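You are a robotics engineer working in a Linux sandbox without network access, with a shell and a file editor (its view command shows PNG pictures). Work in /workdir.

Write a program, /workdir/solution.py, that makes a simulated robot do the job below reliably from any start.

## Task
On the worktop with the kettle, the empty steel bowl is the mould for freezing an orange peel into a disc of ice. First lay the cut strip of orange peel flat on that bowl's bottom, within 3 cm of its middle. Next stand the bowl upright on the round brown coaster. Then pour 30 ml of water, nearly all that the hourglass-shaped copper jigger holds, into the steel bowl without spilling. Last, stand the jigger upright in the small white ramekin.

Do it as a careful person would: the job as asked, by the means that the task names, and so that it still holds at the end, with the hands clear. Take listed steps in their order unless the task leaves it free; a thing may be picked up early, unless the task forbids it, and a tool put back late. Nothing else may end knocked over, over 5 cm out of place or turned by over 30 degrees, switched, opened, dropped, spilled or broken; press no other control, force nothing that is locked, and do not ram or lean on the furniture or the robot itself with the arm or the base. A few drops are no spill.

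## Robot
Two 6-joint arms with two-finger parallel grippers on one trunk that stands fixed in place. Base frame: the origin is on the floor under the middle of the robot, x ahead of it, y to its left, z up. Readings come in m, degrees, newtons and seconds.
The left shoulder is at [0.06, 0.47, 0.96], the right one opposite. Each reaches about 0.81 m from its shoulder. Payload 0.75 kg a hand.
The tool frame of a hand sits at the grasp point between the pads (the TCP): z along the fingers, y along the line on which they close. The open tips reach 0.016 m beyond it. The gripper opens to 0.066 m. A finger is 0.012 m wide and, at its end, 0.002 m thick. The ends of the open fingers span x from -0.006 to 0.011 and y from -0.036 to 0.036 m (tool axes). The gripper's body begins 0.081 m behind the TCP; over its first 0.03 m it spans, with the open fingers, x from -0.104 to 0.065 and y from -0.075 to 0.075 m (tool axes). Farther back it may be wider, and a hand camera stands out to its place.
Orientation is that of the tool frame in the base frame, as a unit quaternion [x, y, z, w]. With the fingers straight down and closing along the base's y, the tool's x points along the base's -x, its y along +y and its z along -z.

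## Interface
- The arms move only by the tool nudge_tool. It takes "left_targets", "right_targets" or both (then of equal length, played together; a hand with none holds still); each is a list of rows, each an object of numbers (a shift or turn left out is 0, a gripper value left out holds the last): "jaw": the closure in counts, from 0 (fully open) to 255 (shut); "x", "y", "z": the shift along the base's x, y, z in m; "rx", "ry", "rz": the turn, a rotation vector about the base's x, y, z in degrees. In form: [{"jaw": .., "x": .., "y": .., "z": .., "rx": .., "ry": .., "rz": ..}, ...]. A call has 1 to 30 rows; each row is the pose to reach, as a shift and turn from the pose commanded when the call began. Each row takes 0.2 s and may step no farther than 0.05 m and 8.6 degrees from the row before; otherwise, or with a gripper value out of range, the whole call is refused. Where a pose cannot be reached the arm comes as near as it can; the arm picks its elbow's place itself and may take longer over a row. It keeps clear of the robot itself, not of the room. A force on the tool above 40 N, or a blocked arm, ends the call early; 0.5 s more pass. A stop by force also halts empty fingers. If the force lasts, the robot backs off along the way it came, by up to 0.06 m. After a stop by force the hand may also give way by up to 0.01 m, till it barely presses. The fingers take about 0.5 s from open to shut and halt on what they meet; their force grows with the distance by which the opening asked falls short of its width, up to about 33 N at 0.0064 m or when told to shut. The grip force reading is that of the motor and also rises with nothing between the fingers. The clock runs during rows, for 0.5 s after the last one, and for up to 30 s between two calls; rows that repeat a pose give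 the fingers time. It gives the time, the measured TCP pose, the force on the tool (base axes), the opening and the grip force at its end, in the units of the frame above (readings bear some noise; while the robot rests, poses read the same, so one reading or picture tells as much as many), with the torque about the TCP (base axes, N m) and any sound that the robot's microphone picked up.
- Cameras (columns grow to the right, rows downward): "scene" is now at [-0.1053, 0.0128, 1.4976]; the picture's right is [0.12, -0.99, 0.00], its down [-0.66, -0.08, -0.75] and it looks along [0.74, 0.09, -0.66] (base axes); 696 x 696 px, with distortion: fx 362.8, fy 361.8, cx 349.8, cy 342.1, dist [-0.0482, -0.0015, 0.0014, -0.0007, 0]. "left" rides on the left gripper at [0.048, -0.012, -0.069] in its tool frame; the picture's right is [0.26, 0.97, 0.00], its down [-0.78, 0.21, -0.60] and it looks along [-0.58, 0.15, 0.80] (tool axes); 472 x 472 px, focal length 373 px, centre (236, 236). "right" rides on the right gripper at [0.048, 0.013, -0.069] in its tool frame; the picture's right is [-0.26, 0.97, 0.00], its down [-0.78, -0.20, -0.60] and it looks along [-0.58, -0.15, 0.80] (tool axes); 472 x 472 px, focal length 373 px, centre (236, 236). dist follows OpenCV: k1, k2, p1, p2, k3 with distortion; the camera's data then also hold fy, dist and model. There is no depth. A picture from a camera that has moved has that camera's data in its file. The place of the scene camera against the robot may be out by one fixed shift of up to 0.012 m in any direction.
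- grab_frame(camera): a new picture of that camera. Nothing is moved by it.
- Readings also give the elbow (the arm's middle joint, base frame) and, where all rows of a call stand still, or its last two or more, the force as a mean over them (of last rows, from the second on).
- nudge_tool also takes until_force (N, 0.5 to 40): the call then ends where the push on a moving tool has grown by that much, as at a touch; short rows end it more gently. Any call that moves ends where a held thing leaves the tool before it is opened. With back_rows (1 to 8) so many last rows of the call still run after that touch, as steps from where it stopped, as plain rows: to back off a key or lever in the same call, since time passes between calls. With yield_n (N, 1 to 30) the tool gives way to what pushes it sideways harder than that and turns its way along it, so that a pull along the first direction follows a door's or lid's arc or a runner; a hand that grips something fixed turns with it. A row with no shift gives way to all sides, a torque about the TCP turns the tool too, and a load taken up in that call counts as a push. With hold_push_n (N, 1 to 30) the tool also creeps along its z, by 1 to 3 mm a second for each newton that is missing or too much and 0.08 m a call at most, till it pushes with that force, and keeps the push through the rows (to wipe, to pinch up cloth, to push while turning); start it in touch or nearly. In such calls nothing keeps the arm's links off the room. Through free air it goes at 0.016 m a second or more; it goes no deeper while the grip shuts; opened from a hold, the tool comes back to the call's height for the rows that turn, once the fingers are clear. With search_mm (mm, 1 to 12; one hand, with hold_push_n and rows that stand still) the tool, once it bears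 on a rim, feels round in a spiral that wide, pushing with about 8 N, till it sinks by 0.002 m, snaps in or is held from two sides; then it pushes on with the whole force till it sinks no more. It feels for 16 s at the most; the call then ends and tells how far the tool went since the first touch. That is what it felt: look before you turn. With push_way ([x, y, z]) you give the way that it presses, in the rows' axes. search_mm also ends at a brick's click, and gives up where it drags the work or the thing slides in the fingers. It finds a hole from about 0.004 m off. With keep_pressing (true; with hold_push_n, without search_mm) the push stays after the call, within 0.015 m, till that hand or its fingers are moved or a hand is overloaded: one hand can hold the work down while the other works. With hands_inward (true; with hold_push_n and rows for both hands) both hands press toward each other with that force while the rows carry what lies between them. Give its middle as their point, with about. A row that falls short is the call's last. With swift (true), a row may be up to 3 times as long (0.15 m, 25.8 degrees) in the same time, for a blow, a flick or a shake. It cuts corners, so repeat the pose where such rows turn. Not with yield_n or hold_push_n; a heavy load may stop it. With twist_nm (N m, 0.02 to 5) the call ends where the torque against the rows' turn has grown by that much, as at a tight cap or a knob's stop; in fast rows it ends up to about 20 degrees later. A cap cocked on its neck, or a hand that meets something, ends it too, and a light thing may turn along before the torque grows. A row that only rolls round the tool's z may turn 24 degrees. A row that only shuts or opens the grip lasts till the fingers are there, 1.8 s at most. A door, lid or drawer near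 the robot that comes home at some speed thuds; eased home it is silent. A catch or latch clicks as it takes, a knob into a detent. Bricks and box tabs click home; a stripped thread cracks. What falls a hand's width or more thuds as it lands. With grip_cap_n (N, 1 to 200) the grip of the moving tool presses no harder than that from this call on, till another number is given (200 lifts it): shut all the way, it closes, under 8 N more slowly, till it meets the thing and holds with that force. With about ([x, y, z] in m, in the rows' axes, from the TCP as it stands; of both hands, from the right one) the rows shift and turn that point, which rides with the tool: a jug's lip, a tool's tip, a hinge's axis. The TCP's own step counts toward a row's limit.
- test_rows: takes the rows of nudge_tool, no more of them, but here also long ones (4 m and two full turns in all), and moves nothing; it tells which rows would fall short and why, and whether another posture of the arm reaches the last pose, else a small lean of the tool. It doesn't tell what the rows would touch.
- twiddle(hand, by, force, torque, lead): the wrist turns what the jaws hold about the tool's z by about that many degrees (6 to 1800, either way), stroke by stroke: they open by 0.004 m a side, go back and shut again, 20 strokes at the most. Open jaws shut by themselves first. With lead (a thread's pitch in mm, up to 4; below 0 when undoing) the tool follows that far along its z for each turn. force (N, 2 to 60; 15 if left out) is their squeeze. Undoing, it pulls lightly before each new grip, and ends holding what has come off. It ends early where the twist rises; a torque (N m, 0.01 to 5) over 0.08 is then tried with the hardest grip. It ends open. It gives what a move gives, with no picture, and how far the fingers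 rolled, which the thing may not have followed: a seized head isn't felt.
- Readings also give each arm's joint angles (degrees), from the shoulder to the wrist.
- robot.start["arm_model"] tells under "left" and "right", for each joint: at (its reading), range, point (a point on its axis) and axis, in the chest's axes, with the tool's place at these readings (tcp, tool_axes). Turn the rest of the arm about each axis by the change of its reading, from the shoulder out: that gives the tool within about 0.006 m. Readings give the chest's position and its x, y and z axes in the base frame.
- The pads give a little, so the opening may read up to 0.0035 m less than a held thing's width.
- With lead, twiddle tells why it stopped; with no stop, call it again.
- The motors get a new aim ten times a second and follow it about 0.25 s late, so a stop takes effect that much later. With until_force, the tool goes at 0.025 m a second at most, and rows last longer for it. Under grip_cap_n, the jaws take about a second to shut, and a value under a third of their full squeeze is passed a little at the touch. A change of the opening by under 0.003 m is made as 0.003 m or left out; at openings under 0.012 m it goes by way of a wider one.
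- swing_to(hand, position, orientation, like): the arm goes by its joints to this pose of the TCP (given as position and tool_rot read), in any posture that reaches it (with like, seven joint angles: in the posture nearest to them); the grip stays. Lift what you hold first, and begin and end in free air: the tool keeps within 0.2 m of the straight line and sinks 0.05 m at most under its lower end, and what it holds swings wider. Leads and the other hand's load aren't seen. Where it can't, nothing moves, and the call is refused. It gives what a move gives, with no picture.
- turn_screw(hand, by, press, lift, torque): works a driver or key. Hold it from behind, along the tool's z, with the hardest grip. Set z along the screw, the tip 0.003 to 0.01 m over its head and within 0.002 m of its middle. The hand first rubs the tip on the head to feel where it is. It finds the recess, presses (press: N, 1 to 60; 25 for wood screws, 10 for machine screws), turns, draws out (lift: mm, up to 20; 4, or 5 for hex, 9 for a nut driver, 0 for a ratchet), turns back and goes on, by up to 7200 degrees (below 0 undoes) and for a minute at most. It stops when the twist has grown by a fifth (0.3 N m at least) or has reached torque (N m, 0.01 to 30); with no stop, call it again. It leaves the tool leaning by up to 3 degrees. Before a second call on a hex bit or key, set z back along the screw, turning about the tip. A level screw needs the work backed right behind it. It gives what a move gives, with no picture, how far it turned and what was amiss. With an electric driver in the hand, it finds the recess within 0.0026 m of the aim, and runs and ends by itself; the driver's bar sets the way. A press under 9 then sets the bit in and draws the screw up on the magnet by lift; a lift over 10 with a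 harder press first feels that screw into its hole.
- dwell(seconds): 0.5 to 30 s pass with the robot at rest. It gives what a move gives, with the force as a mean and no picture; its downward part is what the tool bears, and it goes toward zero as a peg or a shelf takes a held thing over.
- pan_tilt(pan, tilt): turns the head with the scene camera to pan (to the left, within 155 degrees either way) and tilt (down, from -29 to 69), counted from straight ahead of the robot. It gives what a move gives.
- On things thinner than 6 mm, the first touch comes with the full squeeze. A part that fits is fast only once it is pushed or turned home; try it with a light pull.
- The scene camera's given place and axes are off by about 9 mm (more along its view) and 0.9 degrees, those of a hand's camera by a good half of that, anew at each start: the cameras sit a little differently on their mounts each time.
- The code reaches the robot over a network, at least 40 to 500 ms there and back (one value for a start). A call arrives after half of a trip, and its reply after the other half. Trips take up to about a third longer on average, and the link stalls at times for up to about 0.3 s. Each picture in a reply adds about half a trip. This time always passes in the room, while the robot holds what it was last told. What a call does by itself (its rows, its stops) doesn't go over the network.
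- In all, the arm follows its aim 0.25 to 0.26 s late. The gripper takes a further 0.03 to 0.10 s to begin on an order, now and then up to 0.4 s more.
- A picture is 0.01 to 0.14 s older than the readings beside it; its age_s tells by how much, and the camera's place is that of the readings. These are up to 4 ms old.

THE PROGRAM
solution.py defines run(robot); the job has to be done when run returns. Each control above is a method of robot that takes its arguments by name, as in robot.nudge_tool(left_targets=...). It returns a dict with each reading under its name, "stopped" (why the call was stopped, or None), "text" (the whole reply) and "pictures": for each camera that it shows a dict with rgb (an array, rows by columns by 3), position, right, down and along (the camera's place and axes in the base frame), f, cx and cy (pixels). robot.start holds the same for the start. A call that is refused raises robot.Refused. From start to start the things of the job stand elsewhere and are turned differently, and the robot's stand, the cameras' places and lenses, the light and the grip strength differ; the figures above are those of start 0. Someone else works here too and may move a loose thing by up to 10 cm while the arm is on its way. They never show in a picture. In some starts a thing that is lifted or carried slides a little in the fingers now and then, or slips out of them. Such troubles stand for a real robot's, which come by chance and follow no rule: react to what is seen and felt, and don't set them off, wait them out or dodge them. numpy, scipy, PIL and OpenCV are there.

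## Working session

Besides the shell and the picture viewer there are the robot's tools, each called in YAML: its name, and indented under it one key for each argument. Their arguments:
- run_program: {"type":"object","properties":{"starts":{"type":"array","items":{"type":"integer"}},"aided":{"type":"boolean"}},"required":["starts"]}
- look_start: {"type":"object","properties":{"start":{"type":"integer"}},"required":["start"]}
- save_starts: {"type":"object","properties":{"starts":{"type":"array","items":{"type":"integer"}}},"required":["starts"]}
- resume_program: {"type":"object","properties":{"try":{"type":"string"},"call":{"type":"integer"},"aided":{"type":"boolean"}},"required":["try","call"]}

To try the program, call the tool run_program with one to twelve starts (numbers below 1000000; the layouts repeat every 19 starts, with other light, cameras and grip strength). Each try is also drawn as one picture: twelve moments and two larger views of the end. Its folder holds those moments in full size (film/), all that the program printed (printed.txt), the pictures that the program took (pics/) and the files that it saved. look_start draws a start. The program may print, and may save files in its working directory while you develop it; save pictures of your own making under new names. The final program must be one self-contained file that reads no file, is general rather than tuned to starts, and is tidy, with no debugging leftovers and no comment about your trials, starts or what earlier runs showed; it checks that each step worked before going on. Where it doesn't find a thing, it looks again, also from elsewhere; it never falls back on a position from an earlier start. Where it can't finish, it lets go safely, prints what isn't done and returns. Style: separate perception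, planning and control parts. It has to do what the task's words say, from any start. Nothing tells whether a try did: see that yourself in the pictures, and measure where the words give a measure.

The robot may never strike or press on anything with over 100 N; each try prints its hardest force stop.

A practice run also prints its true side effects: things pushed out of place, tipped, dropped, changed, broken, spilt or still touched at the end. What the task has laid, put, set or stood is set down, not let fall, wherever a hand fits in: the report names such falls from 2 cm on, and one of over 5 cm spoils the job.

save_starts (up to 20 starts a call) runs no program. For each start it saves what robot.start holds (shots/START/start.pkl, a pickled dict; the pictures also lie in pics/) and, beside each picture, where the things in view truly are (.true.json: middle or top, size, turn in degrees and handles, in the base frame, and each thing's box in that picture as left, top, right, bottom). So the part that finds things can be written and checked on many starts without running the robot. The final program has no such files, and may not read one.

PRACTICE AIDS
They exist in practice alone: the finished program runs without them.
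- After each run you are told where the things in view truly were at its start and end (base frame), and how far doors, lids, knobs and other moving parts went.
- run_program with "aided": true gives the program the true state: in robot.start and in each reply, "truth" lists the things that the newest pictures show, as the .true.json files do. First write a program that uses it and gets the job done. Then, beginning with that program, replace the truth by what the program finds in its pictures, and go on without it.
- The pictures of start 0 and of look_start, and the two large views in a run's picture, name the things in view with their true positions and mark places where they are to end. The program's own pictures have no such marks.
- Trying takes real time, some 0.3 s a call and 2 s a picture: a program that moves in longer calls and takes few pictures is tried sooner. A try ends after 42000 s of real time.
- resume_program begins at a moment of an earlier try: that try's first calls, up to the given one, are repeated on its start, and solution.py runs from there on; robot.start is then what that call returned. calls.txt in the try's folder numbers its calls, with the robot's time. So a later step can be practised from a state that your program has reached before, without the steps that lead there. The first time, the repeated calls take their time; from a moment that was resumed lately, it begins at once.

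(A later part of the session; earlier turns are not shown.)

View /workdir/pics/v.png

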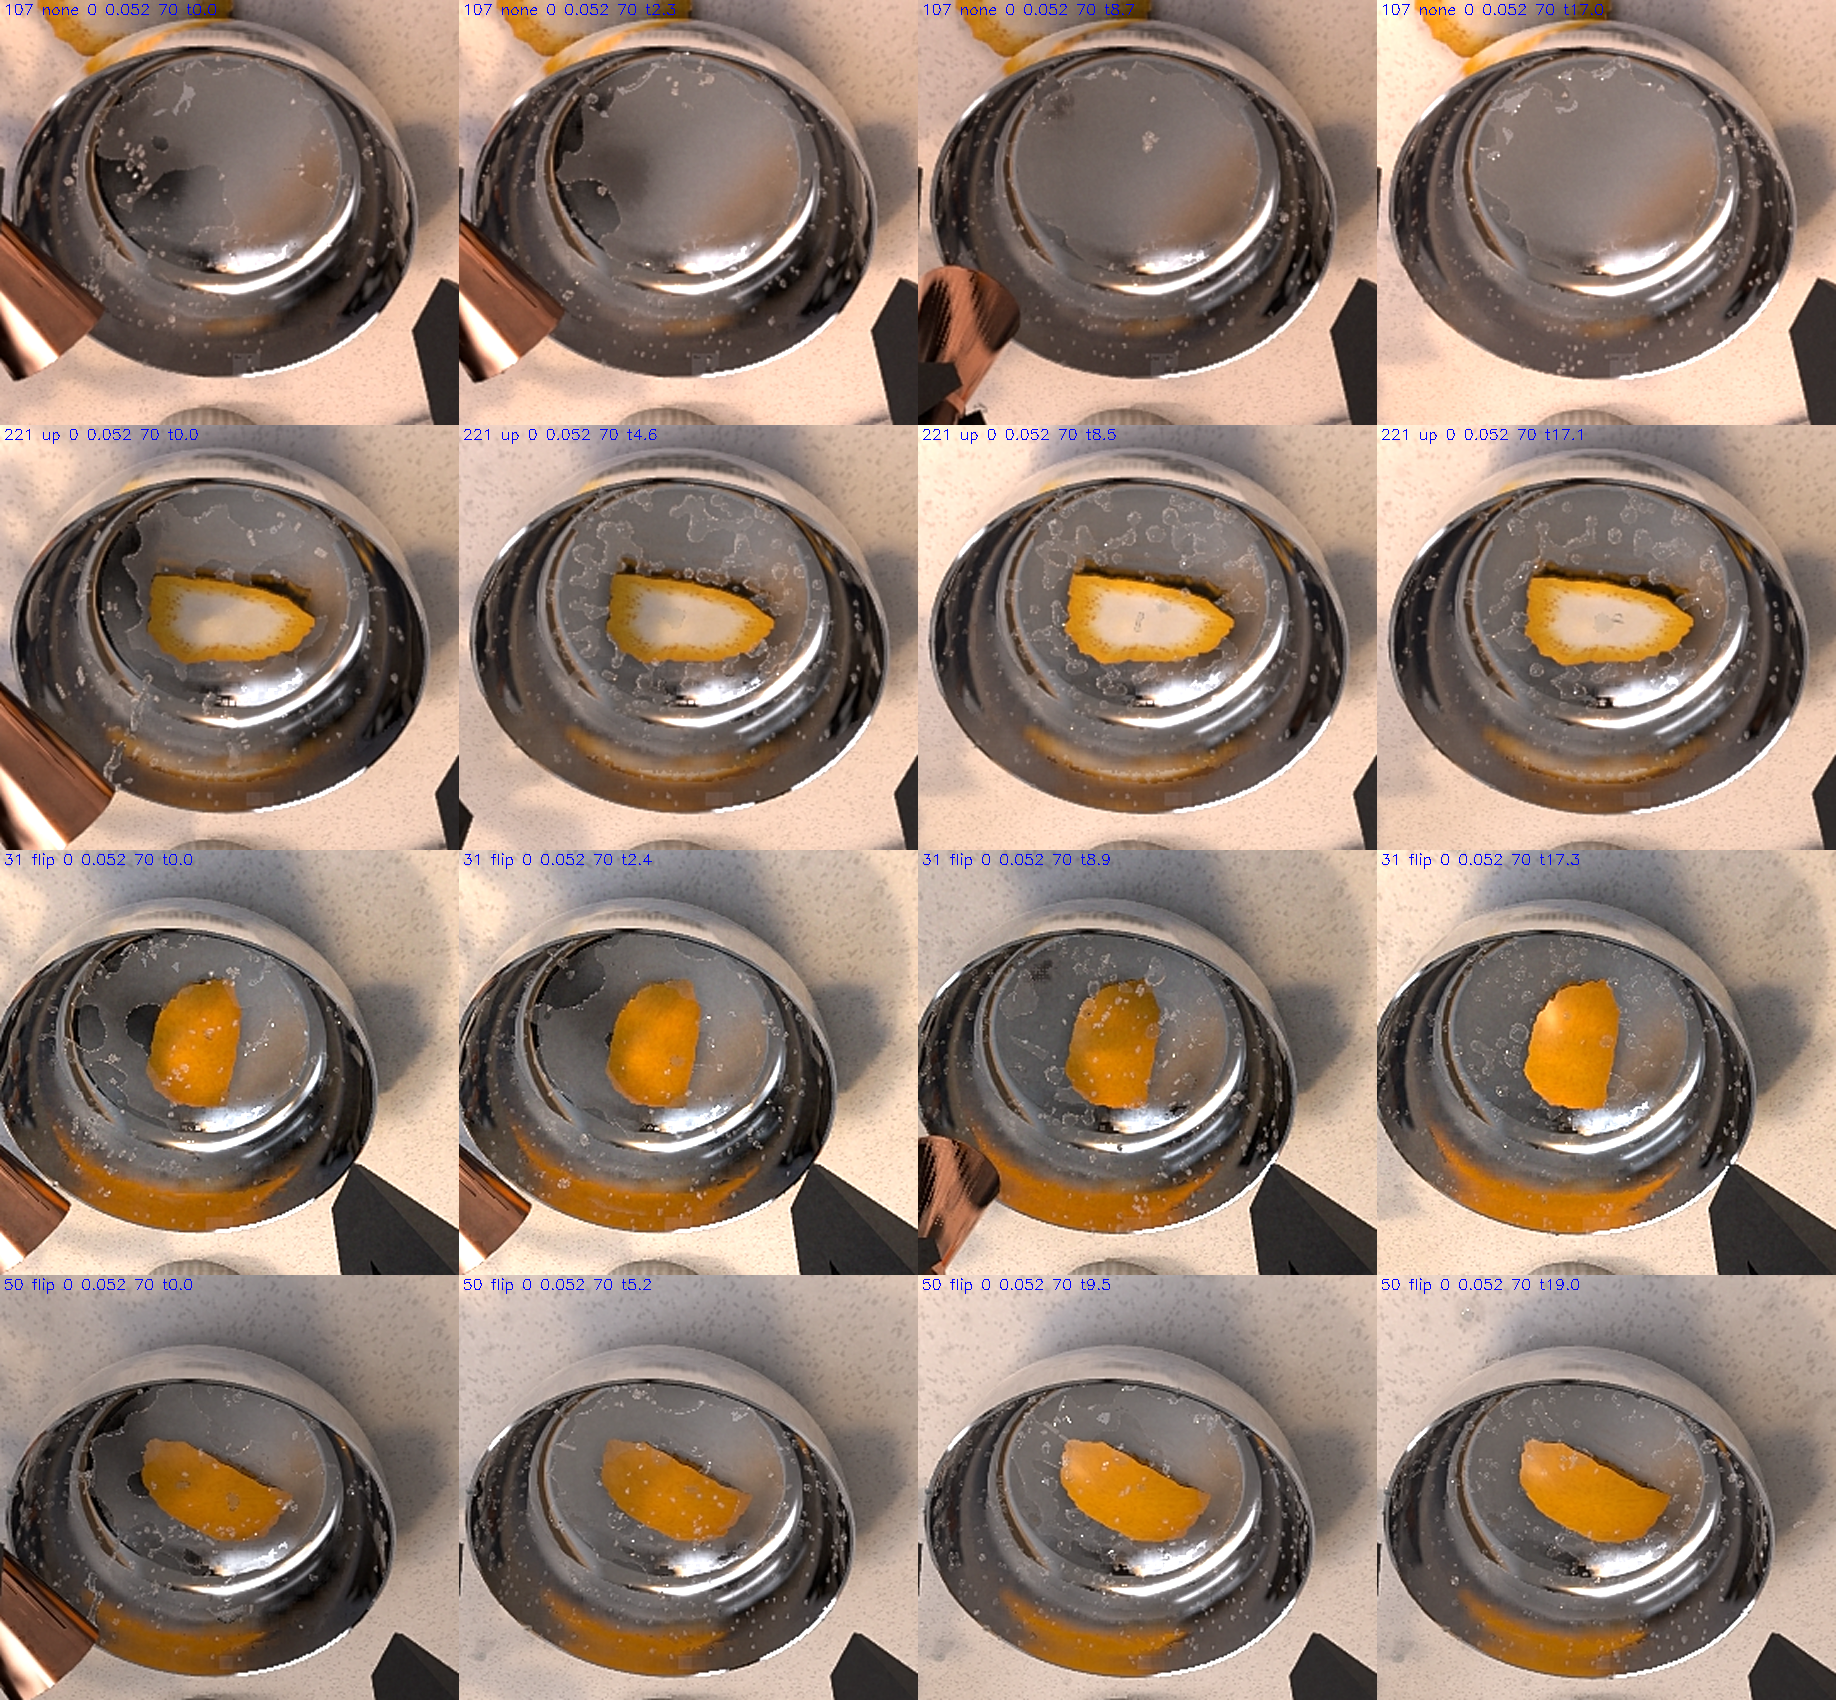

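```bash
cd /workdir; ls; ls runs | tail -30; wc -l src/*.py; cat src/f_job.py
```

```text
build.sh
dev
pics
runs
shots
solution.py
src
start0
summ.py
032_start145
032_start164
032_start183
032_start202
032_start221
032_start240
032_start31
032_start50
032_start69
032_start88
033_start0
033_start1
033_start2
033_start3
033_start4
033_start5
033_start6
033_start7
034_start107
034_start126
034_start145
034_start164
034_start183
034_start202
034_start221
034_start240
034_start31
034_start50
034_start69
034_start88
  193 src/a_head.py
  389 src/b_see.py
  332 src/c_world.py
  336 src/d_plan.py
  162 src/e_arm.py
  449 src/f_job.py
 1861 total
# ======================================================================================================
# The job
# ======================================================================================================

POUR = 30.0             # ml
CLINGING = 3.0          # ml that stay in a tilted jigger beyond what its shape holds
USUAL_FILL = 35.0       # ml that are taken to be in the jigger if the water's line does not show
PEEL_BEND = 0.8         # the peel is held by its own spring, bent to this share of its width
LIGHT_GRIP = 7          # N
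ATTEMPTS = 5


def need(plan, what):
    if plan is None:
        raise Trouble("there is no reachable and clear pose to " + what)
    return plan.poses


class Job:
    def __init__(self, robot):
        self.link, self.world = Link(robot), World()
        self.eyes = Eyes(self.link, self.world)
        self.arms = {side: Arm(self.link, self.world, side) for side in SHOULDERS}
        self.taken_at = {}
        self.jigger_arm, self.water, self.poured = None, None, False

    # ---- looking ----

    def sees(self, camera, name):
        return name in self.eyes.look(camera, name)[1]

    def turn_head(self, pan, tilt):
        if np.abs(np.subtract(self.link.readings["head pan, tilt"], (pan, tilt))).max() > 1:
            self.link.call("pan_tilt", pan=pan, tilt=tilt)
            self.world.head_moved()

    def free_arms(self):
        return [arm for arm in self.arms.values() if not arm.load]

    def rest(self, *arms):
        for arm in arms:
            if arm.load:
                arm.travel(need(arm.planner.aside(arm.load, arm.joints), "hold the %s aside" % arm.load.name)[0])
            else:
                arm.travel(arm.planner.rest())

    def look_from(self, arm, point, distance, pitch, *wanted):
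        """Points a hand's camera at a place and looks; returns the View and the names of the things seen."""
        arm.set_jaws(OPEN)
        plan = arm.planner.view_of(point, distance, pitch, self.eyes.mounts[arm.side], arm.joints)
        if plan:
            arm.travel(plan.poses[0])
        return self.eyes.look(arm.side, *wanted)

    def find(self, name):
        """Looks for a thing from ever more places until it is seen."""
        if self.sees("scene", name):
            return
        self.rest(*self.arms.values())
        if self.sees("scene", name):
            return
        spots = [at_height((0.48, y), TOP) for y in (0.1, -0.15, 0.33, -0.33)]
        if name in self.world.known:
            spots.insert(0, self.world.foot(name))
        for spot in spots:
            arm = min(self.free_arms(), key=lambda free: gap(SHOULDERS[free.side], spot))
            found = name in self.look_from(arm, spot, 0.3, 85, name)[1]
            self.rest(arm)
            if found:
                return
            self.world.known.discard(name)
            if self.sees("scene", name):
                return
        for pan in (25, -25):
            self.turn_head(pan, 42)
            found = self.sees("scene", name)
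            self.turn_head(0, 45)
            if found:
                return
        raise Trouble("the %s is not to be seen" % name)

    def survey(self):
        """Clears the view, finds all things, and lets each hand's camera learn how its arm really stands."""
        self.turn_head(0, 45)
        self.eyes.look("scene", "jigger")
        for arm in self.arms.values():
            self.eyes.look(arm.side)
            self.rest(arm)
        self.world.known.clear()
        self.eyes.view("scene").spot_fixtures()
        self.eyes.look("scene", *THINGS)
        for name in THINGS:
            if name not in self.world.known:
                self.find(name)

    def get_bearings(self, arm, *names):
        """A look from afar with the wall's tiles in view, which tells the errors of the joints."""
        middle = np.mean([self.world.foot(name) for name in names], axis=0)
        self.look_from(arm, middle + UP * 0.06, 0.36, 62, *names)

    def close_in(self, arm, name, plan, what):
        """Goes to the first pose of a plan and looks again, until the thing is where the plan has it."""
        for _ in range(5):
            if name not in self.world.known:
                self.find(name)
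            arm.travel(need(plan(), what)[0])
            if not any([self.sees("scene", name), self.sees(arm.side, name)]):
                before = self.world.foot(name)
                self.find(name)
                if gap(before, self.world.foot(name)) > 0.01:
                    continue
                arm.travel(need(plan(), what)[0])
            poses = need(plan(), what)
            distance, angle = arm.pose.apart(poses[0])
            if distance < 0.02 and angle < 12:
                return poses
        raise Trouble("the %s does not stay in its place" % name)

    def shift_of(self, name, *cameras):
        """Looks at a thing once more, just before a hand gets to it; returns by how much its place has changed."""
        before = self.world.foot(name)
        for camera in cameras:
            self.eyes.look(camera, name)
        shift = self.world.foot(name) - before
        if np.linalg.norm(shift) > 0.012:
            raise Trouble("the %s has been moved" % name)
        return shift

    # ---- taking and letting go ----

    def holds(self, arm, name):
        if name == "peel":
            return self.eyes.peel_between_fingers(arm.side)
        least, most = HELD_WIDTHS[name]
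        return least < arm.width < most

    def take(self, arm, name, rise):
        """Lifts what the closed fingers hold, and checks that it comes along."""
        if not self.holds(arm, name):
            raise Trouble("the fingers missed the " + name)
        hold = hold_for(arm.pose, self.world.foot(name))
        if name != "bowl":
            hold = hold.shifted([0, -(hold.p + hold.R[:, 2] * JIGGER_GRIP * (name == "jigger"))[1], 0])
        self.world.loads[arm.side], self.taken_at[arm.side] = Load(name, hold), arm.pose
        self.world.known.discard(name)
        self.world.arm_moved(arm.side, 15)
        lifted = arm.pose.shifted(UP * rise)
        try:
            arm.glide(lifted, 0.004)
        except Halted:      # the robot takes a peel that bends for a lost one
            self.check_hold(arm)
            arm.glide(lifted, 0.004)
        self.check_hold(arm)

    def check_hold(self, arm):
        if not self.holds(arm, arm.load.name):
            raise Trouble("the %s has slipped from the fingers" % arm.load.name)

    def forget_load(self, arm):
        self.world.put(arm.load.name, (arm.pose @ arm.load.pose).p, 0.02)
        self.world.loads[arm.side] = None

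    def let_go(self, arm, back):
        """Opens the fingers, and draws them back along their length."""
        name = arm.load.name
        self.forget_load(arm)
        arm.set_jaws({"peel": PEEL_OPENING, "bowl": 0.025, "jigger": 0.046}[name], gradually=True)
        if name == "jigger":
            arm.glide(arm.pose.shifted(UP * 0.012), 0.003)
        arm.glide(arm.planner.drawn_back(arm.pose, back), 0.008, 0.6 * CALM)

    def recover(self):
        """Brings each hand clear of the things after a step went wrong."""
        for arm in self.arms.values():
            if arm.load and not self.holds(arm, arm.load.name):
                self.forget_load(arm)
            pose = arm.pose
            if arm.load:
                arm.glide(pose.shifted(UP * np.clip(TOP + 0.06 - (pose @ arm.load.pose).p[2], 0, 0.04)), 0.006)
            elif pose.p[2] < TOP + 0.09:
                arm.set_jaws(max(arm.width + 0.012, 0.046), gradually=True)
                arm.glide(pose.shifted(UP * 0.01), 0.004)
                arm.glide(arm.planner.drawn_back(arm.pose, 0.065), 0.008)

    def put_back(self, arm):
        """Sets what the hand holds down where it was taken from."""
        spot = self.taken_at[arm.side]
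        arm.travel(spot.shifted(UP * 0.03))
        arm.lower(spot, 0.008)
        self.let_go(arm, 0.07)

    def empty_hands(self, but):
        for arm in self.arms.values():
            if arm.load and arm.load.name != but:
                self.put_back(arm)

    # ---- the peel ----

    def peel_lies_right(self, within=0.022):
        return {"peel", "bowl"} <= self.world.known and gap(self.world.foot("peel"), self.world.foot("bowl")) < within

    def pick_peel(self, arm):
        arm.set_jaws(PEEL_OPENING)
        over, grasp = self.close_in(arm, "peel", lambda: arm.planner.peel_pick(arm.joints), "take the peel")
        arm.glide(over.towards(grasp, 0.3), 0.004)
        grasp = grasp.shifted(self.shift_of("peel", arm.side))
        arm.glide(grasp.shifted(UP * 0.012), 0.0025)
        if arm.lower(grasp, 0.01):
            self.note_touch(arm, grasp.p[2])
        arm.set_jaws(PEEL_BEND * self.world.peel_width, LIGHT_GRIP)
        self.take(arm, "peel", 0.025)

    def note_touch(self, arm, z):
        """Tells the World that the TCP is at height z, unless that is far from what it holds."""
        read, keys = joints_for(arm.side, self.link.pose(arm.side)), [arm.side + " joints", arm.side + " slop"]

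        def misses(state):
            return (tool_pose(arm.side, read + self.world.joint_errors(arm.side, state)).p[2:] - z) / 0.002

        if self.world.surprise(keys, misses) < 3:
            self.world.correct(keys, misses)

    def set_peel_down(self, arm):
        over, lay = self.close_in(arm, "bowl", lambda: arm.planner.peel_lay(arm.load, arm.joints), "lay the peel")
        self.check_hold(arm)
        arm.glide(over, 0.004)
        arm.glide(lay.shifted(UP * 0.014), 0.003)
        lay = lay.shifted(self.shift_of("bowl", "scene"))
        arm.lower(lay.shifted(UP * 0.003), 0.0)
        self.let_go(arm, 0.075)

    def slide_peel(self, arm):
        """Draws a peel that lies off the middle of the bowl there, under the fingertips."""
        arm.set_jaws(OPEN)
        _, touch, middle = self.close_in(arm, "peel", lambda: arm.planner.peel_slide(arm.joints), "slide the peel")
        arm.set_jaws(SLIDE_OPENING)
        arm.glide(touch.shifted(UP * 0.014), 0.003)
        arm.lower(touch, 0.008)
        arm.follow(arm.planner.straight(arm.joints, Pose(at_height(middle.p, touch.p[2] - 0.003), middle.R)), SLOW, 3)
        for name in ("bowl", "peel"):
            self.world.put(name, self.world.foot("bowl"), 0.015)
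        arm.glide(middle.shifted(UP * 0.07), 0.008)

    def lay_peel(self):
        arm = self.arms["left"]
        if not arm.load:
            if self.taken_at:
                self.find("peel")
            if self.peel_lies_right():
                return
        if not arm.load and self.peel_lies_right(SHAPES["bowl"].radius):
            self.slide_peel(arm)
        else:
            if not arm.load:
                self.get_bearings(arm, "peel", "bowl", "coaster")
                self.pick_peel(arm)
            self.set_peel_down(arm)
        if not (self.sees(arm.side, "peel")
                or "peel" in self.look_from(arm, self.world.foot("bowl"), 0.22, 88, "peel", "bowl")[1]):
            self.find("peel")
        if not self.peel_lies_right():
            raise Trouble("the peel does not lie in the middle of the bowl")

    # ---- the bowl ----

    def bowl_stands_right(self, within=0.014):
        return ({"bowl", "coaster"} <= self.world.known
                and gap(self.world.foot("bowl"), self.world.foot("coaster")) < within)

    def pick_bowl(self, arm):
        arm.set_jaws(BOWL_OPENING)
        over, grasp = self.close_in(arm, "bowl", lambda: arm.planner.bowl_pick(arm.joints), "take the bowl")
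        arm.glide(over.towards(grasp, 0.35), 0.003)
        grasp = grasp.shifted(self.shift_of("bowl", arm.side))
        arm.glide(grasp)
        arm.set_jaws(0, LIGHT_GRIP)
        arm.set_jaws(0)
        self.world.known.discard("peel")
        self.take(arm, "bowl", 0.03)

    def stand_bowl(self):
        arm = self.arms["left"]
        self.empty_hands(but="bowl")
        if not arm.load:
            self.find("bowl")
            if self.bowl_stands_right():
                return
            self.pick_bowl(arm)
        for _ in range(4):
            self.eyes.look("scene", "coaster")
            over, stand, _ = need(arm.planner.bowl_stand(arm.load, arm.joints), "stand the bowl on the coaster")
            if arm.pose.apart(over)[0] < 0.012:
                break
            arm.travel(over)
            self.check_hold(arm)
        arm.glide(stand.shifted(UP * 0.016), 0.002)
        arm.lower(stand, 0.002)
        self.let_go(arm, 0.055)
        self.eyes.look(arm.side, "bowl")
        self.look_from(arm, self.world.foot("bowl"), 0.26, 88, "bowl", "peel")
        self.rest(arm)
        if "bowl" not in self.eyes.look("scene", "bowl", "coaster")[1]:
            self.find("bowl")
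        if not self.bowl_stands_right():
            raise Trouble("the bowl does not stand on the middle of the coaster")

    # ---- the jigger ----

    def choose_jigger_arm(self, tilt):
        plans = {side: arm.planner.jigger_pick(arm.joints, tilt) for side, arm in self.arms.items()}
        costs = {side: plan.cost + 8 * (side == "left") for side, plan in plans.items() if plan}
        if not costs:
            raise Trouble("neither arm can work the jigger")
        arm = self.arms[min(costs, key=costs.get)]
        self.rest(*(other for other in self.arms.values() if other is not arm))
        return arm

    def measure_water(self, arm):
        """Millilitres in the jigger, from the water's line on its wall."""
        amounts = []
        for pitch, distance in ((88, 0.15), (80, 0.13), (96, 0.14), (72, 0.15)):
            mouth = self.world.foot("jigger") + UP * (JIGGER.height - 0.02)
            view, seen = self.look_from(arm, mouth, distance, pitch, "jigger")
            height = water_height(view.picture, view.sightings["jigger"].pose) if "jigger" in seen else None
            amounts += [water_in_jigger(height)] if height else []
            if len(amounts) > 1 and np.diff(sorted(amounts)).min() < 1.5:
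                break
        return float(np.median(amounts)) if amounts else None

    def pick_jigger(self, tilt):
        self.find("jigger")
        arm = self.jigger_arm = self.choose_jigger_arm(tilt)
        self.get_bearings(arm, "jigger", "ramekin")
        if tilt and not self.water:
            self.water = self.measure_water(arm) or USUAL_FILL
        arm.set_jaws(JIGGER_OPENING)
        before, near, grasp = self.close_in(arm, "jigger", lambda: arm.planner.jigger_pick(arm.joints, tilt),
                                            "take the jigger")
        arm.glide(before, 0.004)
        arm.glide(near, 0.003)
        grasp = grasp.shifted(self.shift_of("jigger", arm.side))
        arm.glide(grasp)
        arm.glide(grasp.shifted(self.shift_of("jigger", arm.side)))
        arm.set_jaws(0, LIGHT_GRIP)
        arm.set_jaws(0)
        self.take(arm, "jigger", 0.02)
        self.eyes.look(arm.side)

    def tilt_through(self, arm, stations, pace, stride):
        """Carries the jigger through these poses of its own, however it sits in the fingers by now."""
        tools = [station @ facing(arm.load.pose).inverse() for station in stations]
        arm.follow(np.array([arm.joints] + [joints_for(arm.side, tool) for tool in tools]), pace, stride)
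        self.check_hold(arm)
        return tools[-1]

    def pour_water(self):
        if self.poured:
            return
        if not (self.jigger_arm and self.jigger_arm.load):
            if "peel" in self.world.known and not self.peel_lies_right(0.026):
                self.lay_peel()
            self.stand_bowl()
            self.pick_jigger(tilt_to_keep(0.1 * POUR))
        arm, tilt = self.jigger_arm, tilt_to_keep(max(self.water - POUR - CLINGING, 0.1))
        poses = self.close_in(arm, "bowl", lambda: arm.planner.pour(arm.load, arm.joints, tilt), "pour")
        if not self.bowl_stands_right(0.022):
            self.put_back(arm)
            raise Trouble("the bowl no longer stands on the coaster")
        course = [pose @ facing(arm.load.pose) for pose in poses]
        dry = 1 + int(np.clip(tilt_to_keep(self.water) - 8, 0, 32) / tilt * (len(course) - 1))
        arm.settle(self.tilt_through(arm, course[:dry], CALM, 6), 0.004)
        try:
            shift = self.shift_of("bowl", arm.side, "scene")
        except Trouble:
            self.tilt_through(arm, course[:1], CALM, 6)
            raise
        course = [station.shifted(shift) for station in course]
        self.tilt_through(arm, course[dry:], QUICK, 24)     # a slow stream would creep along the jigger's wall
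        for _ in range(3):
            if arm.load_tilt > tilt - 2:
                break
            self.tilt_through(arm, course[-1:], SLOW, 24)
        self.link.call("dwell", seconds=1.2)
        self.poured = arm.load_tilt > tilt - 4
        self.tilt_through(arm, [station.shifted(UP * 0.04) for station in course[-3:3:-1]]
                          + [course[0].shifted(UP * 0.025)], BRISK, 6)
        if not self.poured:
            raise Trouble("the jigger was not tilted far enough")

    def jigger_stands_right(self):
        return ({"jigger", "ramekin"} <= self.world.known
                and gap(self.world.foot("jigger"), self.world.foot("ramekin")) < 0.022)

    def stand_jigger(self):
        if not (self.jigger_arm and self.jigger_arm.load):
            self.find("jigger")
            if self.jigger_stands_right():
                return
            self.pick_jigger(None)
        arm = self.jigger_arm
        over, stand, _ = self.close_in(arm, "ramekin", lambda: arm.planner.jigger_stand(arm.load, arm.joints),
                                       "stand the jigger in the ramekin")
        self.check_hold(arm)
        arm.settle(over, 0.008)
        arm.glide(stand.shifted(UP * 0.017), 0.003, CALM)
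        if not arm.lower(stand, 0.012) or arm.pose.p[2] > stand.p[2] + 0.012:
            raise Trouble("the jigger has not met the ramekin's floor")
        self.let_go(arm, 0.075)
        seen = self.sees(arm.side, "jigger")
        arm.travel(arm.pose.shifted(UP * 0.09))
        if not (self.sees("scene", "jigger") or seen):
            self.find("jigger")
        if not self.jigger_stands_right():
            raise Trouble("the jigger does not stand in the ramekin")

    # ---- the whole ----

    def attempt(self, *steps):
        """Does these steps, with a few tries; returns None, or else why the last try failed."""
        reason = None
        for _ in range(ATTEMPTS):
            try:
                if reason:
                    self.recover()
                for step in steps:
                    step()
                return None
            except Trouble as trouble:
                reason = str(trouble)
                print("Trouble:", reason)
        return reason

    def run(self):
        steps = [("find the things", self.survey),
                 ("lay the peel in the bowl", self.lay_peel),
                 ("stand the bowl on the coaster", self.stand_bowl),
                 ("pour the water", self.pour_water),
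                 ("stand the jigger in the ramekin", self.stand_jigger)]
        for number, (_, step) in enumerate(steps):
            reason = self.attempt(step)
            if reason:
                self.attempt(self.recover, lambda: self.empty_hands(but=None), lambda: self.rest(*self.free_arms()))
                print("Not done: %s (%s)." % (", ".join(task for task, _ in steps[number:]), reason))
                return
        print("Done.")


def run(robot):
    Job(robot).run()
```

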